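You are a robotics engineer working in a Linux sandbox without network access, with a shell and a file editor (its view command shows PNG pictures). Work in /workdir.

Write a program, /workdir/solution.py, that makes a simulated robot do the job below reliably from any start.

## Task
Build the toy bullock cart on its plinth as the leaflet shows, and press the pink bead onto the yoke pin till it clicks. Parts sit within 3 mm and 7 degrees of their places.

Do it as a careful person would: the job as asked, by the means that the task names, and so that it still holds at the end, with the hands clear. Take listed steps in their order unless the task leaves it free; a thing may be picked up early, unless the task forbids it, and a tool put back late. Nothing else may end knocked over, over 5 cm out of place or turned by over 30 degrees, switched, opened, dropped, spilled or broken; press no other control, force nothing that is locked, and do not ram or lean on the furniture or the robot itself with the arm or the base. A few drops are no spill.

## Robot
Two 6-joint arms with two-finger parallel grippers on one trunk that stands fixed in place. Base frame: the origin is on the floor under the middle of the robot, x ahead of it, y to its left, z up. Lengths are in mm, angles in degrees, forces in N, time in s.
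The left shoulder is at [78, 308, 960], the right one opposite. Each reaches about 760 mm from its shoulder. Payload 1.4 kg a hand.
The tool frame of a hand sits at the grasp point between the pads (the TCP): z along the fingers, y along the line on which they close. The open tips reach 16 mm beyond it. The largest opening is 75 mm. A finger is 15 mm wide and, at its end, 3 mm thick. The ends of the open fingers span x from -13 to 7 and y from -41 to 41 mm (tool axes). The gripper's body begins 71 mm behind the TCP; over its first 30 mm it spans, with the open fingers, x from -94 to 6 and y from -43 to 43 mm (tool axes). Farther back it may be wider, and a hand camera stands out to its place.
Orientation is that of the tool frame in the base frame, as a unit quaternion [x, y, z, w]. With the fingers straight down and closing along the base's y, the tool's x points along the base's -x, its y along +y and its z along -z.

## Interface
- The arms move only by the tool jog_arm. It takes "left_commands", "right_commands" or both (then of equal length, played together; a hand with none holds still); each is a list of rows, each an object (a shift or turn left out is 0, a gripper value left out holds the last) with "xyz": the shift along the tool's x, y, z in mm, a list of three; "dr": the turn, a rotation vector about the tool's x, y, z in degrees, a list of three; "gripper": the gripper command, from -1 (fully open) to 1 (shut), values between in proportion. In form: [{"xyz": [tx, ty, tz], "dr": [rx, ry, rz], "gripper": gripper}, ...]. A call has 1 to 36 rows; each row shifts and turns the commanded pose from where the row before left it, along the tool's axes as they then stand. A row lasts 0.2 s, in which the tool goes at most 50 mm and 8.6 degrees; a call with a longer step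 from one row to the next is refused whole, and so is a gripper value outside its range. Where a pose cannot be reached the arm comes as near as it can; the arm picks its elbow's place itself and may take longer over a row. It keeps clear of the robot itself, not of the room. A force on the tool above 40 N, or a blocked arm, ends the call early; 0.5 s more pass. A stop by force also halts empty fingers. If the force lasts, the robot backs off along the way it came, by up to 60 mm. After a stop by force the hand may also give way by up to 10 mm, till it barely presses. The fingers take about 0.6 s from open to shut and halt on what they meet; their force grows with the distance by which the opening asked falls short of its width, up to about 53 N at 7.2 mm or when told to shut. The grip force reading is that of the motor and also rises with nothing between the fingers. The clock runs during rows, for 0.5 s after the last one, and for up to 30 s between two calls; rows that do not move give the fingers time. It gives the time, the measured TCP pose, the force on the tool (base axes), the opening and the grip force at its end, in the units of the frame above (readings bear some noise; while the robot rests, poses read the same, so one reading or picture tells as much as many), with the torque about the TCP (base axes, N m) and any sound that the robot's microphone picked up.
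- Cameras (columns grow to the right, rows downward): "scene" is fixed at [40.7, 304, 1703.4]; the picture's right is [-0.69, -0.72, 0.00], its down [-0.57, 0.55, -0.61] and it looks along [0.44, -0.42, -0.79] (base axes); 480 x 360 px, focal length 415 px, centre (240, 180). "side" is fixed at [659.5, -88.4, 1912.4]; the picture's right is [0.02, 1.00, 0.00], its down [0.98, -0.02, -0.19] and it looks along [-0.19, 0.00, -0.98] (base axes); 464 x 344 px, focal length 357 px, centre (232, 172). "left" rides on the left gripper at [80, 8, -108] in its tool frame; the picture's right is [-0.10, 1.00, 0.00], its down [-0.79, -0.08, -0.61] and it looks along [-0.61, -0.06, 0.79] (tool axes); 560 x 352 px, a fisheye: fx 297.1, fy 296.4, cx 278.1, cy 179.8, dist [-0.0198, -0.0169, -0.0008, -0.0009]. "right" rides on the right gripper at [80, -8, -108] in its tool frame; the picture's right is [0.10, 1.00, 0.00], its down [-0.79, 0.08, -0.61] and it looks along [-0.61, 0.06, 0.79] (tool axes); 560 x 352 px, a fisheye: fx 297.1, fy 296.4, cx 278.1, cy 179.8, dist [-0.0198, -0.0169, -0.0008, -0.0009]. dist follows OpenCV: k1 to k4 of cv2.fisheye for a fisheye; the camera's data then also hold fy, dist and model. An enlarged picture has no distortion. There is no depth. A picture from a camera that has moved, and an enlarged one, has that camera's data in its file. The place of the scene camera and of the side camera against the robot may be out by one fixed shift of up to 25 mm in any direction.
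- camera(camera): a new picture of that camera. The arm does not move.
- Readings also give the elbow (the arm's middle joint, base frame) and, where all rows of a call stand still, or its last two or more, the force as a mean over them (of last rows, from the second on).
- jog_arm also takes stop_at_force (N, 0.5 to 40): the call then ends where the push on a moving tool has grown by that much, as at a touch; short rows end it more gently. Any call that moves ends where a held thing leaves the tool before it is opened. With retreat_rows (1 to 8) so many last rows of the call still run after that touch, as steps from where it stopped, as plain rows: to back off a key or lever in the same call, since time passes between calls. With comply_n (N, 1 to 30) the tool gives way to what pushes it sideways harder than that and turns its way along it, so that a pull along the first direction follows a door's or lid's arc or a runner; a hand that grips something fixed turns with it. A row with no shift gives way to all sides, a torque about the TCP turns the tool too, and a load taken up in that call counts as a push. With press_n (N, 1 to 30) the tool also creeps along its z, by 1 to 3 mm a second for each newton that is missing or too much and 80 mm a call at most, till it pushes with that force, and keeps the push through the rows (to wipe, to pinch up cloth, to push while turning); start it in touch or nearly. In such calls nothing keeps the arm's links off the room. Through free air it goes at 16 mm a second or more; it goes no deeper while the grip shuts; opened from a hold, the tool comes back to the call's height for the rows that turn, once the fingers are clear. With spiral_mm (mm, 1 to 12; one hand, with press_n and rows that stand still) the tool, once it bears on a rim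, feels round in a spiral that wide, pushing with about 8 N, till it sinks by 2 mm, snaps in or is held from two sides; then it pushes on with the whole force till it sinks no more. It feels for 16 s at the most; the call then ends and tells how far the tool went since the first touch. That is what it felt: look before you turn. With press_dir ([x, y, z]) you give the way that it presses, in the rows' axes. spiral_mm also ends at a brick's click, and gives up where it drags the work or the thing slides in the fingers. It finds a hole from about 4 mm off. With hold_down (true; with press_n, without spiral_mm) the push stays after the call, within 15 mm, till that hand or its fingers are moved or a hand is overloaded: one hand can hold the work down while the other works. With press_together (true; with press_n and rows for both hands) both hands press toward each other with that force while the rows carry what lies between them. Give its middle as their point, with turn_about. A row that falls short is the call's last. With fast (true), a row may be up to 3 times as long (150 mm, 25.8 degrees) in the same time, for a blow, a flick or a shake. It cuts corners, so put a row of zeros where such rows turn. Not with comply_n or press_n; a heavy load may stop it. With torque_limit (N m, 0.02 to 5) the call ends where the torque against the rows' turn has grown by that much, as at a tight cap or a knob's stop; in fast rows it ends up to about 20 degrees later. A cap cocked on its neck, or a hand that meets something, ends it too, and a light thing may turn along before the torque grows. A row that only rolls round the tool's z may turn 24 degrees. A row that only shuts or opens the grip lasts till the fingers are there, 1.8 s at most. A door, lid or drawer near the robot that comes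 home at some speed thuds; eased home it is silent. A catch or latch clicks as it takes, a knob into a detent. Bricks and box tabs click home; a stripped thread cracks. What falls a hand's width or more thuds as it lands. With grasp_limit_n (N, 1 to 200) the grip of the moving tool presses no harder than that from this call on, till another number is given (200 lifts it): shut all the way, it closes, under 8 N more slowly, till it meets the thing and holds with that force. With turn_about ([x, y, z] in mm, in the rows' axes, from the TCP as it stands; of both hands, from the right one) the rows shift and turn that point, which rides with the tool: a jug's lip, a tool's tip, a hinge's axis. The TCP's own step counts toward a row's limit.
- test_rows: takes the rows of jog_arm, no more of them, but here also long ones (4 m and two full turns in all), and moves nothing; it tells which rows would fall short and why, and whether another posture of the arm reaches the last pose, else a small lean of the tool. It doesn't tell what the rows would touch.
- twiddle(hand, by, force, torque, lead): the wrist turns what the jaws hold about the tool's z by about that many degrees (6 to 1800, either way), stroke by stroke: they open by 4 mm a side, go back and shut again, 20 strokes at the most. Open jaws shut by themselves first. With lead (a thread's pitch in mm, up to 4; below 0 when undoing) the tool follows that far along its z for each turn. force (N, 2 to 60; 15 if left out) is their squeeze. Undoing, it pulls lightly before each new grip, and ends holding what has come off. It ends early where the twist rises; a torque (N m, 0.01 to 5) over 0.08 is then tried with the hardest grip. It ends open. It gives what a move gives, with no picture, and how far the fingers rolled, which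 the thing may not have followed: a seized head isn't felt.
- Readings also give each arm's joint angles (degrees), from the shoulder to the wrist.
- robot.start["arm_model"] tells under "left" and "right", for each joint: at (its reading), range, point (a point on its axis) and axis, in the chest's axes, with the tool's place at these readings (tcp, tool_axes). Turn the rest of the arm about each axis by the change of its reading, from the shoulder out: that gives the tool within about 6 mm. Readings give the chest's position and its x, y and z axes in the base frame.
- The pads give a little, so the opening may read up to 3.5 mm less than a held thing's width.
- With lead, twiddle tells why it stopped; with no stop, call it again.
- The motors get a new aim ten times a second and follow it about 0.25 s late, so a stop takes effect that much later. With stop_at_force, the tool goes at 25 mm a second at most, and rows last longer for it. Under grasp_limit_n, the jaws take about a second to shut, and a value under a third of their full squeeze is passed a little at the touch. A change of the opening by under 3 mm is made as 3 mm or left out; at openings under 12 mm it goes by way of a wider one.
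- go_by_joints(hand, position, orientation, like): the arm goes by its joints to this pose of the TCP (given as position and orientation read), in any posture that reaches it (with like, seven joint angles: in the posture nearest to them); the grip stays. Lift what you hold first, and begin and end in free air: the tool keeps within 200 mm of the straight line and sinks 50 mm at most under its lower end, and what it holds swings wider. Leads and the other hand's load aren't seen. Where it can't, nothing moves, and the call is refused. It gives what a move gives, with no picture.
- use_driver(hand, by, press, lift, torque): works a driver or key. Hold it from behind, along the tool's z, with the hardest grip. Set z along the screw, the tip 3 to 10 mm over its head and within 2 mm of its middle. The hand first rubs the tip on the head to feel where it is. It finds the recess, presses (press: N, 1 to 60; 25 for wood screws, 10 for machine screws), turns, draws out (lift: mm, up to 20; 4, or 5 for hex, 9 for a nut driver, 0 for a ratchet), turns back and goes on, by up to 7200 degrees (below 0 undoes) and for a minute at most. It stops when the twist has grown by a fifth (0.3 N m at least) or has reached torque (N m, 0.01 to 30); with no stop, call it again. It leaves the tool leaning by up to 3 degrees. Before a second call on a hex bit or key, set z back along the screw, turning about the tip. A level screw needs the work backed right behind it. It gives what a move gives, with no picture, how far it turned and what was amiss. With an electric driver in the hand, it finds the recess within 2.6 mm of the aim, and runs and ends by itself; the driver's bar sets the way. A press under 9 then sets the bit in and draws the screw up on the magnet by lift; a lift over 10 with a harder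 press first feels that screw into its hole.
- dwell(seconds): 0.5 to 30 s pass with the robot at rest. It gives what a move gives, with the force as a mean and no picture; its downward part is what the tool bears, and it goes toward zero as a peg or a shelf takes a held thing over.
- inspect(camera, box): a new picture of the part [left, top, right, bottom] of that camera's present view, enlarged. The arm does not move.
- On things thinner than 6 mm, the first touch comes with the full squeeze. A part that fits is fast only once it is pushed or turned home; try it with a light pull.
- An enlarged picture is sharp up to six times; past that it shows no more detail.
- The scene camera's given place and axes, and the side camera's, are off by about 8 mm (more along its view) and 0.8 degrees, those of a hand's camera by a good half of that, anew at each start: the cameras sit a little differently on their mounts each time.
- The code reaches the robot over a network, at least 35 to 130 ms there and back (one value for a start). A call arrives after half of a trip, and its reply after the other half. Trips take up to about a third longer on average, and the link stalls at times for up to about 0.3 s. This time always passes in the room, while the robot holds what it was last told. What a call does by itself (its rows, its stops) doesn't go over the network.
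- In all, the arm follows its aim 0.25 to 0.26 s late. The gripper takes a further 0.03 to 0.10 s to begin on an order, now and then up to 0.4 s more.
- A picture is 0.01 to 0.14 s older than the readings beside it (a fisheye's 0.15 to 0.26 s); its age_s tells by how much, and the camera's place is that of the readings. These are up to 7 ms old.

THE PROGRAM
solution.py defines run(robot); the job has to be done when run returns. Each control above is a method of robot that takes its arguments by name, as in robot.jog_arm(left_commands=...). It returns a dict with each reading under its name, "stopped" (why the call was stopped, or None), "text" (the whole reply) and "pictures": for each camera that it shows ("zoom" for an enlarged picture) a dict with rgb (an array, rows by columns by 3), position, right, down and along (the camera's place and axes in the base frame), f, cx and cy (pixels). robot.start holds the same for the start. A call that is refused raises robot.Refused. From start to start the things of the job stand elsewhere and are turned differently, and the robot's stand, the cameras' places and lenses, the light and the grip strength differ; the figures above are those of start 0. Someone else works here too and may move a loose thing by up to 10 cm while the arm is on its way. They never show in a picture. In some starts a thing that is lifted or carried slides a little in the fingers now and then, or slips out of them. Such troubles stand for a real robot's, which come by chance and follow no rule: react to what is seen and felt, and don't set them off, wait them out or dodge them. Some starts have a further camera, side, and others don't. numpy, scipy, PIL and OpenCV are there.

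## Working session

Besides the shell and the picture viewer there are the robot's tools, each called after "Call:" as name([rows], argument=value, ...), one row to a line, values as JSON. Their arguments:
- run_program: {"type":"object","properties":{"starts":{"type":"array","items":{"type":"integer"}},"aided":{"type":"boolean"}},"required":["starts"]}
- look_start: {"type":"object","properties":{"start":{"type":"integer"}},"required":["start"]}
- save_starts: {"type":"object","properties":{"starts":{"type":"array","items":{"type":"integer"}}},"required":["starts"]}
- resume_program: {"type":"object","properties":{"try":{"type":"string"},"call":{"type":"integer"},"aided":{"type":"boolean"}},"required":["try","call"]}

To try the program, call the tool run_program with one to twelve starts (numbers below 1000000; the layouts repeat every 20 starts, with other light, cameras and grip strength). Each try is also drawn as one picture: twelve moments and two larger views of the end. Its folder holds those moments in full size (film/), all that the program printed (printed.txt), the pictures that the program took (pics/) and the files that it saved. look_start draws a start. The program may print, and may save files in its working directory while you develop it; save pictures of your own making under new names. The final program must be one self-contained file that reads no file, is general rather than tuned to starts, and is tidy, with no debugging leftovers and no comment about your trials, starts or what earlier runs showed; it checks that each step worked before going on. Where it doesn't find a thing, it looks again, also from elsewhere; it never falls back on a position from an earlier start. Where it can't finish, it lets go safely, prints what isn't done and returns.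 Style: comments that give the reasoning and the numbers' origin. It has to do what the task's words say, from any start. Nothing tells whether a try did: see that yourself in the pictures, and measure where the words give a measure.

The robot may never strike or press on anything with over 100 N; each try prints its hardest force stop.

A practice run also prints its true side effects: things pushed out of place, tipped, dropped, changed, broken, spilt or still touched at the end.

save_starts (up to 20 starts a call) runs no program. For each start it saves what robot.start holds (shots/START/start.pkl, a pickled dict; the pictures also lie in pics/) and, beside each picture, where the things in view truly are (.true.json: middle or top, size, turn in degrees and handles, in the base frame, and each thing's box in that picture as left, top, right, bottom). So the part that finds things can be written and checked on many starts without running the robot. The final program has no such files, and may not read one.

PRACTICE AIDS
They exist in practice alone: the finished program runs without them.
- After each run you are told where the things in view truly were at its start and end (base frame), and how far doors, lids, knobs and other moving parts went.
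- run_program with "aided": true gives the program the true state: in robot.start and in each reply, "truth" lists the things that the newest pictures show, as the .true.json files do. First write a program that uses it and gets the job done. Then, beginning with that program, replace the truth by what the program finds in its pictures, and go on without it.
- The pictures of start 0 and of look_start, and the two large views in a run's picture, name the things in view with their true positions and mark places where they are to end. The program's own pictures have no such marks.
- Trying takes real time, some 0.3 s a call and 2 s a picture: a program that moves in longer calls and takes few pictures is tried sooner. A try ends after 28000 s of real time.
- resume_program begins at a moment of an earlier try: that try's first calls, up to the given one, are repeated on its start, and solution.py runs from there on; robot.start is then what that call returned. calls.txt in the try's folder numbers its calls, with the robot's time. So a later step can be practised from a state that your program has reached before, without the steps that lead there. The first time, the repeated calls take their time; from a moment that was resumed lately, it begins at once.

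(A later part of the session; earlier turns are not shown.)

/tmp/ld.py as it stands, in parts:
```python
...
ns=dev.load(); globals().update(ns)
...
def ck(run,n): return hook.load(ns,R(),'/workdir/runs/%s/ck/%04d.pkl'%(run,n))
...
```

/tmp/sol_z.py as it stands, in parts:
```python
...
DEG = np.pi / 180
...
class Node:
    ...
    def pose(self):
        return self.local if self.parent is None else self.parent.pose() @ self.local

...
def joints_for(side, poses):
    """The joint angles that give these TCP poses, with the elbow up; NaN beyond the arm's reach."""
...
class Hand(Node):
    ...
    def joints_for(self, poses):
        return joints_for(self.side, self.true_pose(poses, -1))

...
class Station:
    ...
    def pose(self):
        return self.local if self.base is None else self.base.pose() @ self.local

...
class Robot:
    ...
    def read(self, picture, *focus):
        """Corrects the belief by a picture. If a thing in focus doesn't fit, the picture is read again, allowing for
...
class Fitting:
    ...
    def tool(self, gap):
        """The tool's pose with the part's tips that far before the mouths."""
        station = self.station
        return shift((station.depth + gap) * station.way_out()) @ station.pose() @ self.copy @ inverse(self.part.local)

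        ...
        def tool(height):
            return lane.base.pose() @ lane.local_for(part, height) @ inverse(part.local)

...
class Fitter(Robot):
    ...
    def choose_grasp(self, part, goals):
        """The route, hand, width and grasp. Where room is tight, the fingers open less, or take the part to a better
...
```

```bash
cd /workdir && tail -2 /tmp/d3.txt; tail -2 old_dry/dry_3.txt; cat /tmp/ld.py; cat /tmp/y2.py; ls runs/034_start61/ck | tr '\n' ' '; cat src/g_plan.py
```

```text
== 3 moves 22 total 81 fails [] 110 s
   plinth to [436. -81. 740.] [  0.   0. -75.] cost 99 stay 286 of 66 | linchpin*: L9(55)>via[452 407 0.0](33 e99) | plinth: R1(30)>(29 e89) | bullock: R0(5)>(7 e94) | bullock: R4(30)>(30 e65) | bed: L5(30)>(31 e93) | wheel: L0(6)>(9 e73) | wheel: L1(6)>(36 e91) | linchpin: L10(36)>(54 e68) | linchpin: L2(4)>(5 e83) | driver: R15(21)>via[474 -416 0.0](8 e91) R4(48)>(42 e92) | churn: R3(57)>(54 e79) | yellow: R1(6)>(6 e76) | yellow: R1(18)>(19 e74) | red: R0(6)>(6 e74) | red: R0(18)>(20 e79) | red: R1(18)>(21 e83) | red: R1(18)>(15 e58) | rail: R3(6)>(8 e73) | rail: R6(30)>(32 e71) | yoke: R10(13)>(15 e84) | bead: L6(39)>(43 e64) PRESS lean 6 e79 max 34 N
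== 3 moves 22 total 78 fails [] 87 s
   plinth to [436. -81. 740.] [  0.   0. -75.] cost 91 stay 264 of 66 | linchpin*: L9(55)>via[452 407 0.0](33 e99) | plinth: R0(18)>(17 e81) | bullock: R0(5)>(5 e74) | bullock: R3(30)>(30 e94) | bed: L5(30)>(31 e93) | wheel: L0(3)>(3 e63) | wheel: L1(6)>(24 e76) | linchpin: L10(36)>(54 e68) | linchpin: L2(16)>(17 e85) | driver: R15(21)>via[544 -416 0.0](8 e64) R4(48)>(42 e92) | churn: R3(57)>(54 e80) | yellow: R1(6)>(6 e76) | yellow: R1(18)>(19 e74) | red: R0(6)>(6 e74) | red: R0(6)>(8 e66) | red: R0(18)>(15 e58) | red: R1(18)>(21 e83) | rail: R3(6)>(8 e73) | rail: R5(18)>(20 e62) | yoke: R13(13)>(15 e75) | bead: L6(39)>(43 e64) PRESS lean 6 e79 max 34 N
import sys,os; sys.path.insert(0,'/workdir')
import dev,hook,pickle,numpy as np,time,cv2
ns=dev.load(); globals().update(ns)
np.set_printoptions(suppress=True,linewidth=200,precision=2,legacy='1.25')
class R:
    class Refused(Exception): pass
def ck(run,n): return hook.load(ns,R(),'/workdir/runs/%s/ck/%04d.pkl'%(run,n))
def replies(run):
    f=open('/workdir/runs/%s/replies.pkl'%run,'rb'); out=[]
    try:
        while True: out.append(pickle.load(f))
    except Exception: return out
def after(run,c,upto):
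    rob=hook.Replay(run,upto)
    for _ in range(c): pickle.load(rob.f)
    rob.n=c; job=hook.load(ns,rob,'/workdir/runs/%s/ck/%04d.pkl'%(run,c)); ns['log']=ns['print']=lambda *w:None
    try: job.build()
    except hook.Stop as e: print('  end',e)
    return job
def nearest(job,hand,without=None,n=3,joints=None):
    room=Room(job.world,without); q=hand.joints if joints is None else joints
    c,r=job.balls(hand,q[None],hand.width); g=np.array([room.gaps(c[:,k:k+1],r[k:k+1])[0] for k in range(len(HAND_BALLS)+6)])
    for k in np.argsort(g)[:n]: print('   ball',HAND_BALLS[k].round() if k<len(HAND_BALLS) else 'arm%d'%(k-len(HAND_BALLS)),'at',c[0,k].round(),'gap %.1f'%g[k])
exec(open('/tmp/ld.py').read())
ns['log']=lambda *w:None
def show(run):
    L=open(f'/workdir/runs/{run}/log.txt').read().splitlines()
    i=[k for k,l in enumerate(L) if '] pick yoke' in l][0]
    c=[int(l.split()[-2]) for l in L[:i] if 'CHECKPOINT' in l][-1]
    job=ck(run,c); [setattr(s,"drop",2.5*(n=="yoke")) for n,ss in job.steps for s in ss]; yoke=job.world.named('yoke')[0]; st=dict(job.steps)['yoke']
    k=ns['make_kinds']()['yoke']; yoke.kind.pinches,yoke.kind.makeshifts,yoke.kind.grasps=k.pinches,k.makeshifts,{}
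    print(run,'yoke at',yoke.middle())
    rest=Station(None,yoke.pose(),12)
    for spare,mk in ((14,False),(8,False),(9,True)):
        t=time.time()
        route=Route(job.world,job.hands,yoke,None if mk else st,spare,mk); ch=route.pick(rest)
        if ch is None: print('  ',spare,mk,None); continue
        tool=yoke.pose()@ch[3]
        print('  ',spare,mk,'tight %.1f'%ch[0],ch[1].name,'cost %.1f'%route.cost,'direct' if route.next in st else 'via','grasp',ch[3][:3,3],'z',tool[:3,2],'w %.1f'%ch[2],'q',(ch[1].joints_for(tool)/DEG).round(),'%.0fs'%(time.time()-t))
for run in sys.argv[1:]: show(run)
0000.json 0000.pkl 0054.json 0054.pkl 0094.json 0094.pkl 0143.json 0143.pkl 0174.json 0174.pkl 0217.json 0217.pkl 0271.json 0271.pkl 0292.json 0292.pkl 0306.json 0306.pkl 0331.json 0331.pkl 0392.json 0392.pkl 0408.json 0408.pkl 0427.json 0427.pkl 0456.json 0456.pkl 0472.json 0472.pkl 0499.json 0499.pkl 0513.json 0513.pkl 0556.json 0556.pkl 0625.json 0625.pkl 0665.json 0665.pkl 0718.json 0718.pkl 0761.json 0761.pkl 0801.json 0801.pkl 0845.json 0845.pkl 0886.json 0886.pkl 0930.json 0930.pkl 0991.json 0991.pkl 1042.json 1042.pkl 1101.json 1101.pkl 1148.json 1148.pkl 1208.json 1208.pkl 1271.json 1271.pkl 1289.json 1289.pkl 1327.json 1327.pkl 1343.json 1343.pkl 1416.json 1416.pkl 

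# ---------------------------------------------------------------- planning grasps and ways

class Grasps:
    """All ways to hold a kind of part: tool poses in its frame (grasps, symmetric copies), widths and costs."""

    def __init__(self, kind, pinches):
        points, found = kind.shape.points, []
        for point, closing, cost in pinches:
            for side in (1, -1)[:1 if kind.round else 2]:
                across = along(side * np.array(closing), point) @ turn(X, 90 * DEG)
                x, y, z = carry(inverse(across), points).T
                spans = abs(y[np.hypot(x, z) < (7 if cost >= BY_EDGES else 4)])
                width = 2 * spans[spans < max(15, spans.min() + 3)].max()
                near = points[abs(y) > width / 2 - 0.5]
                by_ends = kind.round and not np.any([point[:2], closing[:2]])      # then the copies go all round
                for angle, depth in itertools.product(range(0, 360, 360 if by_ends else 12), (3, 8, 11.5, 13.5)):
                    tool = across @ turn(Y, angle * DEG) @ shift(0, 0, -depth)
                    if self.clears_palm(carry(inverse(tool), points[::5])) and self.fits(carry(inverse(tool), near), width):
                        found.append((tool, width, cost + 0.8 * (depth / 11.5) ** 6, depth, cost >= BY_EDGES))
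        tools, self.widths, self.costs, self.depths, self.by_edges = map(np.array, zip(*found))
        self.tools = kind.copies @ tools[:, None]

    @staticmethod
    def clears_palm(points):
        """The block between the fingers begins 61 mm behind the TCP."""
        x, y, z = points.T
        return np.all(z > np.where((abs(x + 44) < 60) & (abs(y) < 55), -50, -62))

    @staticmethod
    def fits(points, width):
        """Whether fingers that close to that width meet the part nowhere but at the pinch."""
        x, y, z = points.T
        back, front, inner, outer = finger_spans(z)
        gap = abs(y) - width / 2
        return not np.any((z < 17.5) & (x > back - 1.5) & (x < front + 1.5) & (gap > inner + 0.7) & (gap < outer + 8))


def cover_hand():
    """Balls (x, y, z, radius, finger) that cover the hand, with margins that grow away from the fingertips."""
    balls, z = [], 14.0
    while z > -70:
        back, front, _, outer = finger_spans(z)
        radius = max(2, 0.5 * outer)
        balls += [(x, side * (outer - radius), z, radius + 0.5 + 0.05 * (16 - z), side) for side in (1, -1)
                  for x in np.linspace(back + radius, front - radius, int((front - back) / radius / 1.9) + 1)]
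        z -= 1.7 * radius
    balls += [(x, y, -83, 19, 0) for x in (-84, -57, -30, -3) for y in (-39, -13, 13, 39)]
    balls += [(-44, 0, z, 38, 0) for z in (-110, -135)] + [(-44, 0, -166, 54, 0)]
    balls += [(x, 0, -119, 17, 0) for x in (10, 32, 54)] + [(x, y, -114, 21, 0) for x in (72, 84) for y in (-6, 6)]
    return np.array(balls)


HAND_BALLS = cover_hand()
OUTERMOST = np.array([(x, y, -83, 19) for x in (-84, -3) for y in (-39, 39)] + [(-44, 0, -166, 54), (84, 0, -114, 25)])
CHEST_FRONT, CHEST_TOP = 180, 1005      # 10 mm beyond where the robot holds a hand back by itself (found with test_rows)
SHOULDER, LIMB_RADIUS = (75, 305, 975), 55
BACK_OFF = 45       # how far from a grasp the open hand waits


def hand_balls(tools, openings):
    return carry(tools, HAND_BALLS[:, :3] + np.asarray(openings)[..., None, None] / 2 * HAND_BALLS[:, 4:] * Y)


def forearm_balls(side, joints):
    elbow, wrist = (pose[:, None, :3, 3] for pose in link_poses(side, joints)[1:3])
    return wrist + np.linspace(0, 1, 6)[:, None] * (elbow - wrist)


def arm_balls(side, joints, openings):
    """Centres and radii of the balls of the hand and the forearm, in each of these postures."""
    return (np.hstack([hand_balls(link_poses(side, joints)[-1], openings), forearm_balls(side, joints)]),
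            np.r_[HAND_BALLS[:, 3], np.full(6, LIMB_RADIUS)])


def body_gaps(centres, radii):
    """How far each set of balls stays from the robot's chest and shoulders."""
    x, y, z = np.moveaxis(centres, -1, 0)
    shoulder = np.sqrt((x - SHOULDER[0]) ** 2 + (abs(y) - SHOULDER[1]) ** 2 + (z - SHOULDER[2]) ** 2) - LIMB_RADIUS
    return (np.minimum(np.maximum(x - CHEST_FRONT, z - CHEST_TOP), shoulder) - radii).min(-1)


class Room:
    """Tells how far an arm stays from the things on the table, from the table and from the robot's chest."""

    FAR = 30

    def __init__(self, world, without=None):
        things = [thing for thing in world.scenery if isinstance(thing, Thing) and thing is not without]
        self.world, self.without = world, without
        points = np.vstack([np.eye(3)] + [carry(thing.pose(), thing.shape.points) for thing in things])
        normals = np.vstack([-np.eye(3)] + [thing.shape.normals @ thing.pose()[:3, :3].T for thing in things])
        # The larger a ball, the thinner the cloud of points that will do for it.
        shares = [np.unique(points // size @ (1, 1e4, 1e8), return_index=True)[1] for size in (1, 3, 8)]
        self.trees, self.normals = [cKDTree(points[share], balanced_tree=False) for share in shares], normals[shares[0]]

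    def within(self, points):
        """Whether points near a surface lie under it."""
        nearest = self.trees[0].query(points, 3)[1]
        return np.all(dot(points[:, None] - self.trees[0].data[nearest], self.normals[nearest]) < 0, 1)

    def gaps(self, centres, radii, far=FAR):
        heights = centres[..., 2] - self.world.ground(centres, (self.without, self.world.bed))
        gaps, classes = np.minimum((heights - radii).min(1, initial=far), body_gaps(centres, radii)), np.digitize(radii, (8, 25))
        for size in np.unique(classes)[::-1]:
            these, clear = classes == size, gaps > -5
            points = centres[clear][:, these]
            distances = self.trees[size].query(points, distance_upper_bound=radii[these].max() + far)[0]
            near = (distances < 4) & (size == 0)        # a fingertip's ball is small enough to vanish in a batten
            distances[near] *= 1 - 2 * self.within(points[near])
            gaps[clear] = np.minimum(gaps[clear], (distances - radii[these]).min(1))
        return gaps

    def arm_gaps(self, hand, joints, openings):
        return self.gaps(*arm_balls(hand.side, joints, openings))

    def crowding(self, tools, openings, lift, graze=1.5, exact=True):
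        """The cost of tight room for the hand at each of these poses: the open hand comes or goes along its z, the part
        along the lift. The arm is soft, so it may graze things by a little. If not exact, only the ground counts."""
        centres, radii = hand_balls(tools, openings), HAND_BALLS[:, 3]
        back, costs = -BACK_OFF * tools[:, None, :3, 2], np.zeros(len(tools))
        for move, weight, few in ((0 * back, 4, 1), (0.3 * back, 1, 3), (back, 1, 5), (0 * back + lift, 1, 3))[:4 if exact else 1]:
            keep, these = np.isfinite(costs), (radii > 10) | (np.arange(len(radii)) % few == 0)
            moved = centres[keep][:, these] + move[keep]
            gaps = self.gaps(moved, radii[these], 8) if exact else (moved[..., 2] - self.world.ground(moved) - radii[these]).min(1, initial=8)
            costs[keep] += np.where(gaps > -graze, weight * (np.exp(-gaps / 3) - np.exp(-8 / 3)), np.inf)
        return costs

    def costs(self, hands, tools, openings, station, **options):
        """The cost, by hand and pose, of taking or leaving a part with the tool at these poses."""
        costs = np.array([awkwardness(hand, tools, station.lift(), station.upright) for hand in hands])
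        for hand, own in zip(hands, costs):
            these = np.flatnonzero(np.isfinite(own))
            balls = np.hstack([forearm_balls(hand.side, hand.joints_for(tools[these] @ shift(-back * Z))) for back in (0, BACK_OFF)])
            gaps = self.gaps(balls[:, :9], np.full(9, LIMB_RADIUS), 25)
            own[these] += np.where(gaps > 3, 10 * (1 - gaps / 25) ** 2, np.inf)
        these = np.isfinite(costs).any(0)
        costs[:, these] += self.crowding(shift(station.drop * Z) @ tools[these], openings[these], station.lift(), **options)
        return costs


def awkwardness(hand, tools, lift, upright):
    """The cost of the tool's lean, and of the arm's postures as it comes to each of these poses and leaves it.
    Beyond 55 degrees of lean, one finger lies over the part, and the arm's sag makes it drag there."""
    lifts, costs = np.broadcast_to(lift, tools.shape[:-2] + (3,)), hand.strain(hand.joints_for(tools))
    these = np.isfinite(costs) & (tools[..., 2, 2] < 0.1)
    tools, costs[~these] = tools[these], np.inf
    ends = np.array([tools @ shift(-BACK_OFF * Z), shift(lifts[these]) @ tools])
    ends = hand.strain(hand.joints_for(ends)) + 8 * np.maximum(1 - body_gaps(carry(ends, OUTERMOST[:, :3]), OUTERMOST[:, 3]) / 18, 0) ** 2
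    lean = angle_between(tools[:, :3, 2], -Z) / DEG
    costs[these] = np.maximum(costs[these], ends.max(0)) + upright * (lean / 45) ** 2 + (np.maximum(lean - 55, 0) / 6) ** 2
    return costs


def outside_cart(points):
    """How far points (in the plinth's frame) lie outside the plinth and the lanes along which the wheels come."""
    flat = points[..., :2]
    return np.minimum((abs(flat) - PLINTH_HALF).max(-1), (abs(flat - (BED_X, 0)) - (22, 105)).max(-1))


class Station:
    """A pose in which a part rests: on the ground (no base), or fitted to a base along its own z, that deep.
    The tips are the points of the part that go in first; unless given, the end of a peg. Once in, it may have to
    follow the lane of another station. Upright tells how much it matters that the tool is, drop how far the part may
    be left to slide by itself."""

    def __init__(self, base, local, depth=0.0, tips=None, play=0.4, lane=None, upright=1, drop=0.0):
        self.base, self.local, self.depth, self.play, self.lane, self.upright = base, local, depth, play, lane, upright
        self.tips, self.drop = np.array([-depth * Z] if tips is None else tips, float), drop

    def pose(self):
        return self.local if self.base is None else self.base.pose() @ self.local

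    def way_out(self):
        return Z if self.base is None else self.pose()[:3, 2]

    def mouths(self):
        """Where the tips are as they first touch."""
        return carry(self.pose(), self.tips + self.depth * Z)

    def lift(self):
        return (self.depth + 22) * self.way_out()

    def copy_for(self, part):
        """The symmetric copy of this pose that the part is nearest to."""
        poses = inverse(self.pose() @ part.kind.copies) @ part.pose()
        return part.kind.copies[np.argmax(np.trace(poses, axis1=1, axis2=2))]

    def misfit(self, part):
        """The part's pose relative to its place."""
        return inverse(self.pose()) @ part.pose() @ inverse(self.copy_for(part))

    def miss(self, part):
        """Where its tips are, from their places and along the station's axes."""
        return carry(self.misfit(part), self.tips) - self.tips

    def aside(self, part):
        return np.linalg.norm(self.miss(part)[:, :2], axis=1).max()

    def tilt(self, part):
        misfit = self.misfit(part)
        return angle_between(misfit[:3, 2], Z) if part.kind.round else np.linalg.norm(rotvec(misfit))

    def holds(self, part):
        """Whether the part sits here, with some margin to the 3 mm and 7 degrees that are allowed."""
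        if part.name == 'bead':     # loose, it sits only 2 mm higher
            return not part.must_click
        return abs(self.miss(part)[:, 2]).max() < 1.9 + self.play and self.aside(part) < 2.2 + self.play and self.tilt(part) < 6 * DEG

    def engages(self, part):
        """Whether the part has at least begun to go in."""
        heights = self.miss(part)[:, 2]
        return np.all((heights > -4) & (heights < self.depth - 3)) and self.aside(part) < 2.6 + self.play and self.tilt(part) < 14 * DEG

    def local_for(self, part, height):
        """The pose on the base in which the part is in here, that high and turned about its axis as it is."""
        misfit = self.misfit(part)
        return self.local @ shift(height * Z) @ turn(Z, np.arctan2(misfit[1, 0], misfit[0, 0])) @ self.copy_for(part)

    def assume(self, part, height, doubt):
        """Takes the part to be in here, that high give or take the doubt."""
        local, axis = self.local_for(part, height), abs(self.local[:3, 2])
        tilt = min(2.5, 150 * self.play / part.shape.reach)
        part.put(self.base, local, tilt + axis * (4 if part.kind.round else 0.5), self.play + axis * (doubt - self.play))


class Route:
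    """The cheapest way to bring a part to one of its goals, if need be by putting it down and taking it anew."""

    REGRASP = 7

    def __init__(self, world, hands, part, goals, spare, makeshift=False):
        self.world, self.hands, self.part, self.goals, self.spare = world, hands, part, goals, spare
        self.room, self.pivot = Room(world, part), None       # the point of the tool about which a part pinched aslant rolls
        if makeshift not in part.kind.grasps:
            part.kind.grasps[makeshift] = Grasps(part.kind, part.kind.makeshifts if makeshift else part.kind.pinches)
        self.fair_cost = self.REGRASP + 2       # below this, no way by another place is sought
        if goals is None:       # anywhere out of the way
            spots, self.fair_cost = self.spots(part.kind.steady_turns), 30
            self.goals = goals = [spots[int(step * len(spots))] for step in steps(min(len(spots), 24), 1)]
            if not goals:
                raise Trouble(f'there is no room to put the {part.name} down')
        self.grasps, self.stations = part.kind.grasps[makeshift], list(goals)
        self.tables, self.exact = [self.table(goal, True).min(-1) for goal in goals], set(range(len(goals)))

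    def opening(self, width, station=None):
        """Fingers that leave a fitted part open less than those that come for a loose one."""
        return np.clip(width + (5 if station in self.goals and station.depth else self.spare), 13, OPEN)

    def table(self, station, exact):
        """Costs by hand, grasp and symmetric copy."""
        tools, shape = (station.pose() @ self.grasps.tools).reshape(-1, 4, 4), self.grasps.tools.shape[:2]
        openings = self.opening(np.repeat(self.grasps.widths, shape[1]), station)
        return self.room.costs(self.hands, tools, openings, station, exact=exact).reshape(2, *shape) + self.grasps.costs[:, None] / 2

    def spots(self, turns):
        """Free, level places within easy reach, with the part turned in these ways; and the free holes made for it."""
        world, shape, cell = self.world, self.part.shape, 5
        if self.part.large:
            return [Station(None, pose) for pose in world.plinth_stops]
        grid = np.stack(np.meshgrid(np.arange(150, 800, cell), np.arange(-750, 750, cell), 0.0, indexing='ij'), -1)[:, :, 0]
        grid[..., 2] = levels = world.ground(grid)
        clear = world.on_table(grid, (22, 45)) & (levels == cv2.erode(levels, None))
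        for pose in world.plinth.pose(), world.plinth_place:
            clear &= outside_cart(carry(inverse(pose), grid)) > 8

        def cells(points):
            return tuple(np.moveaxis(np.clip(np.round((points - grid[0, 0])[..., :2] / cell), 0, np.array(levels.shape) - 1), -1, 0).astype(int))

        points = self.room.trees[1].data
        clear[cells(points[points[:, 2] > levels[cells(points)] + 3])] = False
        room = cell * cv2.distanceTransform(np.uint8(clear), cv2.DIST_L2, 5)
        places, turns = grid[::2, ::2][room[::2, ::2] > 8], turns @ shift(-shape.middle)
        handy = abs(np.hypot(places[:, 0] - 60, abs(places[:, 1]) - 300) - 420)
        places, handy = places[handy < 200], handy[handy < 200]
        outlines = carry(turns, shape.points[(steps(40, 1) * len(shape.points)).astype(int)])
        free = np.array([room[cells(places[:, None] + outline)].min(1) for outline in outlines])
        worth = np.where(free.max(0) > 8, np.minimum(free, 50).mean(0) - 0.2 * handy, -np.inf)
        stations = [Station(tray, pose, -shape.points[:, 2].min()) for tray, pose in self.part.homes
                    if self.part not in world.racked
                    and self.room.trees[0].query(carry(tray.pose() @ pose, 20 * Z))[0] > 14]
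        for side in (1, 1, 1, -1, -1, -1, -1, 0, 0):        # some for each hand, some between them
            here = np.where(side * places[:, 1] > 0 if side else abs(places[:, 1]) < 220, worth, -np.inf)
            if here.max(initial=-np.inf) > -np.inf:
                best = here.argmax()
                worth[np.linalg.norm(places - places[best], axis=1) < 70] = -np.inf
                stations += [Station(None, pose) for pose in world.settle(shape, shift(places[best]) @ turns[free[:, best] > 8])]
        return stations

    def best(self, first_costs):
        """The number of the best next station and the whole cost, given what it costs to get to each station."""
        totals = first_costs(True)
        if totals[:len(self.goals)].min() < self.fair_cost:
            return totals[:len(self.goals)].argmin(), totals[:len(self.goals)].min()
        if len(self.stations) == len(self.goals):
            self.stations += self.spots(self.part.kind.steady_turns)
            self.tables += [self.table(station, False).min(-1) for station in self.stations[len(self.goals):]]
        while True:
            tables = np.array(self.tables)
            to_go = np.where(np.arange(len(tables)) < len(self.goals), 0, np.inf)
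            for _ in range(3):
                holding = (tables + to_go[:, None, None]).min(0)
                to_go = np.minimum(to_go, (tables + holding).min((1, 2)) + self.REGRASP)
            totals = first_costs(False) + to_go
            chain = [totals.argmin()]
            while chain[-1] >= len(self.goals) and len(chain) < 4:
                chain.append(np.argmin((tables[chain[-1]] + tables).min((1, 2)) + to_go + np.isin(range(len(tables)), chain) * 99))
            if self.exact.issuperset(chain) or totals.min() == np.inf:
                return chain[0], totals.min()
            for number in set(chain) - self.exact:
                self.tables[number] = self.table(self.stations[number], True).min(-1)
                self.exact.add(number)

    def pick(self, station):
        """How tight the room is, the hand, the grasp's width and its tool pose (in the part's frame) to take the part.
        A grasp that has been used before has evidently not done the job, so others are preferred."""
        table = np.where(self.part.kind.alike, self.table(station, True), np.inf)
        for hand, grasp in self.part.grips:
            changes = inverse(grasp) @ self.grasps.tools
            distances = np.linalg.norm(changes[..., :3, 3], axis=-1) / 12 + np.linalg.norm(changes[..., :3, :3] - np.eye(3), axis=(2, 3))
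            table[self.hands.index(hand)] += 3 * np.exp(-distances.min(1, keepdims=True) / 0.6)
        number, cost = self.best(lambda _: (table.min(-1) + np.array(self.tables)).min((1, 2)))
        if cost == np.inf:
            return None
        hand, grasp, copy = np.unravel_index(np.argmin(table + self.tables[number][..., None]), table.shape)
        self.cost, self.next = cost, self.stations[number]  # DEV
        self.pivot = self.grasps.depths[grasp] * Z if self.grasps.by_edges[grasp] else None
        width, tool = self.grasps.widths[grasp], self.grasps.tools[grasp, copy]
        tightness = self.room.crowding(station.pose() @ tool[None], self.opening(width[None], station), station.lift())[0]
        return tightness, self.hands[hand], width, tool

    def put(self, hand):
        """The next station for the part as it really sits in the hand, and the symmetric copy to go for."""
        tools, known, self.room = self.part.kind.copies @ inverse(self.part.local), {}, Room(self.world, self.part)

        def costs(number):
            station, exact = self.stations[number], number in self.exact
            if (number, exact) not in known:
                openings = np.full(len(tools), self.opening(hand.width + 1, station))
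                known[number, exact] = self.room.costs([hand], station.pose() @ tools, openings, station, graze=4, exact=exact)[0]
            return known[number, exact]

        number, cost = self.best(lambda _: np.array([costs(number).min() for number in range(len(self.stations))]))
        if cost < np.inf:
            return self.stations[number], self.part.kind.copies[costs(number).argmin()]
        # It is held so awkwardly that it can only be let go just above a free place, however it may then fall.
        for station in self.spots(turn(Z, np.arange(-60, 61, 30) * DEG) @ frame(self.part.pose()[:3, :3])):
            for height in (0, 6, 14) * (not station.depth):
                tool = shift(height * Z) @ station.pose() @ inverse(self.part.local)
                if self.room.costs([hand], tool[None], np.array([hand.width + 8]), station, graze=4)[0, 0] < np.inf:
                    return Station(None, shift(height * Z) @ station.pose()), np.eye(4)
        raise Trouble(f'there is no place for the {self.part.name} as it is held')
```

```bash
cd /workdir && cat > /tmp/w1.py <<'E'
exec(open('/tmp/ld.py').read())
ns['log']=lambda *w:None
def show(run,c):
    job=ck(run,c); [setattr(s,"drop",2.5*(n=="yoke")) for n,ss in job.steps for s in ss]
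    print(run,c,[p.name for p in job.fitted.values()])
    for st in dict(job.steps)['wheel']:
        st.lane.drop=0
        w=job.fitted[st]; t=time.time()
        try:
            route,hand,width,grasp=job.choose_grasp(w,[st]); tool=w.pose()@grasp
            print('  ',hand.name,'cost %.1f'%route.cost,'direct' if route.next is st else 'via',grasp[:3,3],'z',tool[:3,2],width,(hand.joints_for(tool)/DEG).round(),'%.0fs'%(time.time()-t))
        except Exception as e: print('  ',repr(e))
show('034_start61',1042); show('034_start61',665)
import glob
cs=sorted(int(f[-8:-4]) for f in glob.glob('/workdir/runs/034_start70/ck/*.pkl')); show('034_start70',cs[-1])
E
python /tmp/w1.py
```

```text
034_start61 1042 ['bullock', 'bullock', 'bed', 'wheel', 'wheel', 'linchpin', 'driver', 'churn', 'yellow stake', 'yellow stake', 'red stake', 'red stake', 'red stake', 'red stake', 'rail', 'rail']
   Trouble('there is no way to take the wheel to its place')
   Trouble('there is no way to take the wheel to its place')
034_start61 665 ['bullock', 'bullock', 'bed', 'wheel', 'wheel', 'linchpin', 'driver', 'churn', 'yellow stake']
   left cost 2.6 direct [-43.35  12.05   0.  ] z [-0.   -0.35 -0.93] 7.940000000000002 [-33.  43.  78.  47. -14.  57.] 3s
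   right cost 3.6 direct [-33.4  35.1   0. ] z [-0.07  0.68 -0.73] 7.940000000000002 [ 34.  27. 110.  19.  37. -56.] 2s
034_start70 1093 ['bullock', 'bullock', 'bed', 'wheel', 'wheel', 'linchpin', 'linchpin', 'driver', 'churn', 'yellow stake', 'yellow stake', 'red stake', 'red stake', 'red stake', 'red stake', 'rail', 'rail', 'yoke', 'bead']
   Trouble('there is no way to take the wheel to its place')
   Trouble('there is no way to take the wheel to its place')
```

```bash
cd /workdir && cat src/h_move.py
```

```text
# ---------------------------------------------------------------- getting about, and looking

def around(point, radius):
    return point + radius * SPREAD_OUT


class Robot:
    """Both arms and all cameras, with what is known of the things."""

    PARKED = np.array([75, -5, 95, 80, 0, 0]) * DEG       # the left hand up and out to its side
    APART = 60      # a little nearer to each other, the robot holds the arms back by itself

    def __init__(self, robot):
        self.world = World()
        self.hands = [Hand(self.world, robot, name) for name in ('left', 'right')]
        self.cameras = [Camera(self.world, robot, name) for name in ('scene', 'side') if name in robot.start['pictures']]
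        self.not_at = {name: [] for name in self.world.kinds}      # places that looked right from afar, and weren't
        self.unseen = collections.Counter()     # in how many pictures on end a thing has failed to show

    def other(self, hand):
        return self.hands[hand is self.hands[0]]

    @staticmethod
    def balls(hand, joints, opening):
        """The balls that cover an arm and what it holds, in each of these postures."""
        centres, radii = arm_balls(hand.side, joints, np.full(len(joints), opening))
        tools = link_poses(hand.side, joints)[-1]
        if hand.held is not None:
            points = hand.held.shape.points
            points = np.vstack([points[(steps(100, 1) * len(points)).astype(int)], hand.held.shape.extremes[::2]])
            centres = np.hstack([centres, carry(tools @ hand.held.local, points)])
            radii = np.r_[radii, np.full(len(points), 2)]
        return carry(hand.true_pose(tools) @ inverse(tools), centres), radii

    def gaps_between_arms(self, hand, joints, others=()):
        """For each posture, the gap to the other arm as it stands and in the other postures given."""
        other = self.other(hand)
        (mine, radii), (theirs, their_radii) = (
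            (centres[:, few], radii[few]) for centres, radii in (
                self.balls(hand, joints, OPEN), self.balls(other, np.array([other.joints, *others]), other.width))
            for few in [(radii > 10) | (np.arange(len(radii)) % 6 == 0)])
        gaps = [(cdist(mine.reshape(-1, 3), centres) - their_radii).min(1) for centres in theirs]
        return (np.min(gaps, 0).reshape(len(joints), -1) - radii).min(1)

    def way_to(self, hand, goal, opening):
        """Postures that lead to the goal clear of all things, by raising or unfolding the arm if need be. The other
        arm is in the way only if it holds something. Returns the room to spare, the path and all postures along it."""
        room, best = Room(self.world, hand.held), (-np.inf,)
        detours = [(first, last, 0, 0) for first, last in sorted(itertools.product((0, 6, 13, 22, 34), repeat=2), key=sum)]
        detours += [(up, up, aside, out) for aside, out in ((0, 20), (0, 40), (20, 0), (40, 0), (30, 30)) for up in (0, 13)]
        for first, last, aside, out in detours:
            ends = [joints + DEG * np.array([hand.side * aside, -up, -out, 0, 0, 0])
                    for joints, up in ((hand.joints, first), (goal, last)) if up or aside or out]
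            path = [hand.joints, *np.clip(np.reshape(ends, (-1, 6)), LOWEST - 5 * DEG, HIGHEST), goal]
            joints = np.vstack([np.linspace(a, b, int(abs(b - a).max() / (2 * DEG)) + 2) for a, b in zip(path, path[1:])])
            centres, radii = self.balls(hand, joints, max(opening, hand.width))
            gaps = room.gaps(centres, radii)
            if self.other(hand).held is not None:
                gaps = np.minimum(gaps, self.gaps_between_arms(hand, joints) - self.APART + Room.FAR)
            # Near its ends a way can't be clearer than they are.
            travel = np.r_[0, np.cumsum(np.linalg.norm(np.diff(centres[:, 0], axis=0), axis=1))]
            needed = np.minimum(np.minimum(gaps[0] + 0.15 * travel, gaps[-1] + 0.15 * (travel[-1] - travel)), Room.FAR) - 4
            if (gaps - needed).min() > best[0]:
                best = (gaps - needed).min(), path[1:], joints
            if best[0] >= 0:
                break
        return best

    def travel(self, hand, goal, opening=None, elbow_room=50):
        """Takes an arm through free air to a posture. The other arm makes way, and leaves it that much room there."""
        if not np.all(np.isfinite(goal)):
            raise Trouble('the place is out of reach')
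        _, path, joints = self.way_to(hand, goal, hand.width if opening is None else opening)
        gaps = self.gaps_between_arms(hand, joints)
        if gaps.min() < min(self.APART, gaps[0] - 5) or gaps[-1] < self.APART + elbow_room:
            self.park(self.other(hand))
        hand.shunned.append(goal)       # it stays so unless the arm gets there
        hand.go(path, opening=opening)
        hand.shunned.pop()

    def park(self, hand):
        """Takes an empty hand out of the way; a part is never carried beyond the table."""
        goal = self.PARKED * (hand.side, 1, 1, 1, 1, 1)
        if hand.held is None and abs(goal - hand.joints).max() > 5 * DEG:
            hand.go(self.way_to(hand, goal, hand.width)[1])

    def viewpoints(self, hand, target, distances, steep, others):
        """For each direction of sight, the handiest posture in which the arm is clear of all else, with its cost."""
        azimuth, down, distance, roll = (grid.ravel() for grid in np.meshgrid(
            np.arange(-180, 180, 15) * DEG, np.arange(12, 90, 11) * DEG, distances, np.arange(0, 360, 30) * DEG, indexing='ij'))
        # The fingers fill one half of the picture, so the target goes into the other half.
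        cameras = (shift(target) @ turn(Z, azimuth) @ turn(Y, down + 90 * DEG) @ turn(Z, roll)
                   @ shift(-distance[:, None] * Z) @ turn(X, -(10 + distance / 40) * DEG))
        joints = hand.joints_for(cameras @ inverse(hand.camera.local))
        costs = np.nan_to_num(hand.strain(joints) + ((down / DEG - steep) / 25) ** 2 + (distance - distances[0]) / 150
                              + 0.6 * np.linalg.norm(joints - hand.joints, axis=-1), nan=np.inf, posinf=np.inf)
        by_roll = costs.reshape(-1, 12)
        usable = np.flatnonzero(by_roll < np.sort(by_roll)[:, 3:4])
        if len(usable) and self.other(hand).held is not None:
            usable = usable[self.gaps_between_arms(hand, joints[usable], others) > self.APART + 5]
        if len(usable):
            usable = usable[Room(self.world).gaps(*self.balls(hand, joints[usable], OPEN)) > 22]
        best = {(azimuth[k], down[k]): k for k in usable[np.argsort(-costs[usable])]}
        return [(costs[k], hand, joints[k]) for k in best.values()]

    def rank_views(self, hands, target, distances, steep, judge=None, sights=(), others=()):
        """Postures of these hands, if empty, in which the camera looks at the target from about that steeply above
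        (degrees), best first. The judge tells the cost of what a camera would see; earlier lines of sight are shunned."""
        options = sum((self.viewpoints(hand, target, distances, steep, others) for hand in hands if hand.held is None), [])
        ranked, real = [], self.world.remember()
        for cost, hand, joints in sorted(options, key=lambda option: option[0])[:60]:
            if cost < min([option[0] for option in ranked], default=np.inf) or len(ranked) < 4:
                hand.stand(joints, OPEN)
                sight = unit(target - hand.camera.pose()[:3, 3])
                cost += sum(5 * np.exp(-(angle_between(sight, other) / (30 * DEG)) ** 2) for other in sights)
                ranked.append((cost + (0 if judge is None else judge(hand.camera)), hand, joints, sight))
                self.world.restore(real)
        return sorted(ranked, key=lambda option: option[0])

    def take_view(self, ranked, sights):
        """Goes to the first of these views to which there is a clear way. Returns its camera, or None."""
        for _, hand, joints, sight in ranked[:8]:
            if self.way_to(hand, joints, OPEN)[0] > -8:
                self.travel(hand, joints, OPEN, 0)
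                sights.append(sight)
                return hand.camera

    def view(self, things, points, distances, steep, sights):
        """Brings a hand's camera to where a picture of these points shows most of these things."""
        def judge(camera):
            shown = [min(1, e.worth.sum() / 30) for e in self.world.edges(camera.preview(points), things, 50)]
            return 8 * (1 - sum(shown) / len(things))

        target = (points.min(0) + points.max(0)) / 2
        return self.take_view(self.rank_views(self.hands, target, distances, steep, judge if things else None, sights), sights)

    def look(self, camera, points, *focus):
        return self.read(camera.zoom(points), *focus)

    def read(self, picture, *focus):
        """Corrects the belief by a picture. If a thing in focus doesn't fit, the picture is read again, allowing for
        a small and then a large jolt. A part near it that fits badly is then set loose, too: knocked askew, it would drag
        its base along. The picture then tells each thing's support."""
        world, camera = self.world, picture.camera
        things = [thing for thing in world.scenery if isinstance(thing, Thing) and (not focus or thing.large or any(
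            np.linalg.norm(thing.middle() - other.middle()) < other.shape.reach + 60 for other in focus))]
        things += [finger for hand in self.hands for finger in hand.fingers if camera.hand is not None]
        before, best, strays = world.remember(), -np.inf, []
        for jolt in (0, 1, 3):
            for hand in self.hands:     # the joints have some play even at rest
                hand.wander(0.7 + 12 * jolt ** 2 * (hand is camera.hand or hand.held in focus))
            for thing in strays:
                thing.jolt(jolt if thing in focus else 3)
            edges = world.track(picture, things)
            support = {e.thing: e.support for e in edges}
            worth = sum(support.get(thing, world.FAIR) for thing in focus) - 0.03 * jolt
            if worth > best:
                best, picture.support, after = worth, support, world.remember()
                picture.edges, picture.jolt = edges, jolt  # DEV
            world.restore(before)
            strays += [thing for thing in dict.fromkeys([*focus, *world.parts]) if thing not in strays
                       and support.get(thing, 1) < thing.good - 0.05 * (jolt > 0)]
            if all(picture.support.get(thing, 1) >= thing.good - 0.07 * (jolt > 0) for thing in focus):
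                break
        world.restore(after)
        for thing, support in picture.support.items():
            self.unseen[thing] = (self.unseen[thing] + 1) * (support < 0.33)
        return picture

    def allowed(self, thing):
        """Where a thing can be: the trays stand to either side, the leaflet behind."""
        low, high = {'left tray': ((280, 50), (800, 570)), 'right tray': ((280, -600), (800, -80)), 'plinth': ((230, -350), (800, 300)),
                     'leaflet': ((680, -500), (1100, 500))}.get(thing.name, ((200, -750), (850, 750)))

        def allowed(points):
            fine = np.all((points[..., :2] > low) & (points[..., :2] < high), -1)
            if not thing.large:
                fine = fine & self.world.on_table(points, (8, 40))
            for place in self.not_at[thing.name]:
                fine = fine & (np.linalg.norm((points - place)[..., :2], axis=-1) > 18)
            return fine
        return allowed

    def seek_in(self, pictures, things):
        """Enters those things that these pictures show. Many a shadow looks a little like a tiny part, so faint
        matches of such parts are only returned, as hunches."""
        world, hunches = self.world, []
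        all_odds = [Odds(picture, world.scenery) for picture in pictures]
        for thing in things:
            if thing not in world.scenery and world.find(thing, all_odds, self.allowed(thing)):
                # Of a tray, a look from afar is enough.
                thing.checked = thing.large and thing is not world.plinth
                if thing.large:
                    for picture in pictures:
                        world.track(picture, [other for other in world.scenery if other.rides_on(thing)])
                elif thing.shape.reach < 20 and thing.merit < 0.48:
                    hunches.append((thing.merit, thing, thing.pose()))
                    world.lose(thing)
        return hunches

    @staticmethod
    def patch(x, y, half_x, half_y):
        return np.array([(x + a, y + b, z) for a in (-half_x, half_x) for b in (-half_y, half_y) for z in (TABLE_TOP, TABLE_TOP + 60)])

    def search(self, things):
        """Seeks whichever of these things have no known place: with the fixed cameras, then from above with a hand.
        What shows plainly nowhere is put where it looked most likely."""
        world, hunches = self.world, []

        def missing():
            return [thing for thing in things if thing not in world.scenery]

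        for camera in self.cameras:
            if missing():
                for hand in self.hands:
                    self.park(hand)
                pictures = [self.look(camera, self.patch(520, y, 260, 250)) for y in (-400, -30, 340)]
                wide = camera.zoom(self.patch(620, 0, 400, 700) + 250 * np.outer(np.arange(8) == 7, Z))
                if world.table not in world.scenery:
                    world.see_table(pictures + [wide])
                    self.seek_in(pictures, [world.left_tray, world.right_tray, world.plinth])
                    self.seek_in([wide], [world.leaflet])
                if camera.name == 'scene':      # the things found so far have corrected the camera's place
                    world.see_table(pictures + [wide])
                hunches += self.seek_in(pictures, things)
        edge = world.table.pose()[0, 3] + world.table.shape.points[:, 0].min()
        places = [np.array([edge + x, y, TABLE_TOP + 20]) for x in (110, 330) for y in (-480, -240, 0, 240, 480)]
        while missing() and places:
            # The search spreads from where the thing was last seen or, at first, from the side where such parts are kept.
            first = missing()[0]
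            hint = first.middle() if first.local[:3, 3].any() else (500, 350 if first.name in ('linchpin', 'bead') else -450, TABLE_TOP)
            points = self.patch(*places.pop(np.argmin(np.linalg.norm(np.subtract(places, hint), axis=1)))[:2], 140, 150)
            camera = self.view([], points, (300, 360), 70, [])
            if camera is not None:
                hunches += self.seek_in([self.look(camera, points)], things)
        for _, thing, pose in sorted(hunches, key=lambda hunch: -hunch[0]):
            if thing not in world.scenery:
                world.place(thing, None, pose, 10, 10)
        return not missing()

    def refind(self, thing, picture, radius):
        """Finds a thing anew near its believed place, however it may lie there."""
        world, place, before = self.world, thing.middle(), self.world.remember()
        end_for_end = shift(thing.shape.middle) @ turn(X, np.pi) @ shift(-thing.shape.middle)
        believed = [(None, thing.pose())] + [(None, thing.pose() @ end_for_end)] * thing.kind.round
        world.hide(thing)
        found = world.find(thing, [Odds(picture, world.scenery)],
                           lambda points: np.linalg.norm((points - place)[..., :2], axis=-1) < radius, believed)
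        if not found:
            world.restore(before)
        thing.checked = found
        return found

    def spot(self, camera, thing, points):
        """Whether a thing shows about where it is believed to be; in doubt it is sought anew around there."""
        picture = self.look(camera, points, thing)
        thing.support = picture.support.get(thing, 0)
        return (thing.support >= thing.good and self.world.overhang(thing) < 4) or self.refind(thing, picture, 20 + thing.shape.reach / 2)

    def inspect_closely(self, thing):
        """Whether the thing is near its believed place. One clear view is enough, or two poor ones that agree;
        a wider picture only tells where to look next."""
        sights, places, reach = [], [], thing.shape.reach
        thing.jolt(1 if thing.large else 4)
        for _ in range(4):
            points = around(thing.middle(), reach + 40)
            camera = self.view([thing], points, reach + np.array([170, 240, 320]), 70 if thing.parent is None else 50, sights)
            if camera is None:
                break
            if self.spot(camera, thing, points) if thing.large else self.refind(thing, self.look(camera, points), 45):
                if any(np.linalg.norm(thing.middle() - place) < 5 for place in places) and thing.support > thing.good - 0.12:
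                    return True
                if thing.support > thing.good - 0.03 and (reach > 20 or thing.merit > 0.26):
                    return True
                places.append(thing.middle())
            elif not (self.refind(thing, self.look(camera, around(thing.middle(), reach + 120)), 150)
                      or places or (thing.parent is not None and len(sights) < 2)):
                break
        return False

    def locate(self, thing):
        """Makes sure, from near by, where and how a thing lies."""
        if isinstance(thing.parent, Thing):
            self.locate(thing.parent)
        for _ in range(5):
            if thing in self.world.scenery and thing.checked:
                return
            if not self.search([thing]):
                break
            thing.checked = self.inspect_closely(thing)
            if not thing.checked:
                self.not_at[thing.name].append(thing.middle())
                self.world.lose(thing)
        self.not_at[thing.name] = []
        if not (thing in self.world.scenery and thing.checked):
            raise Trouble(f'the {thing.name} is nowhere to be seen')
```

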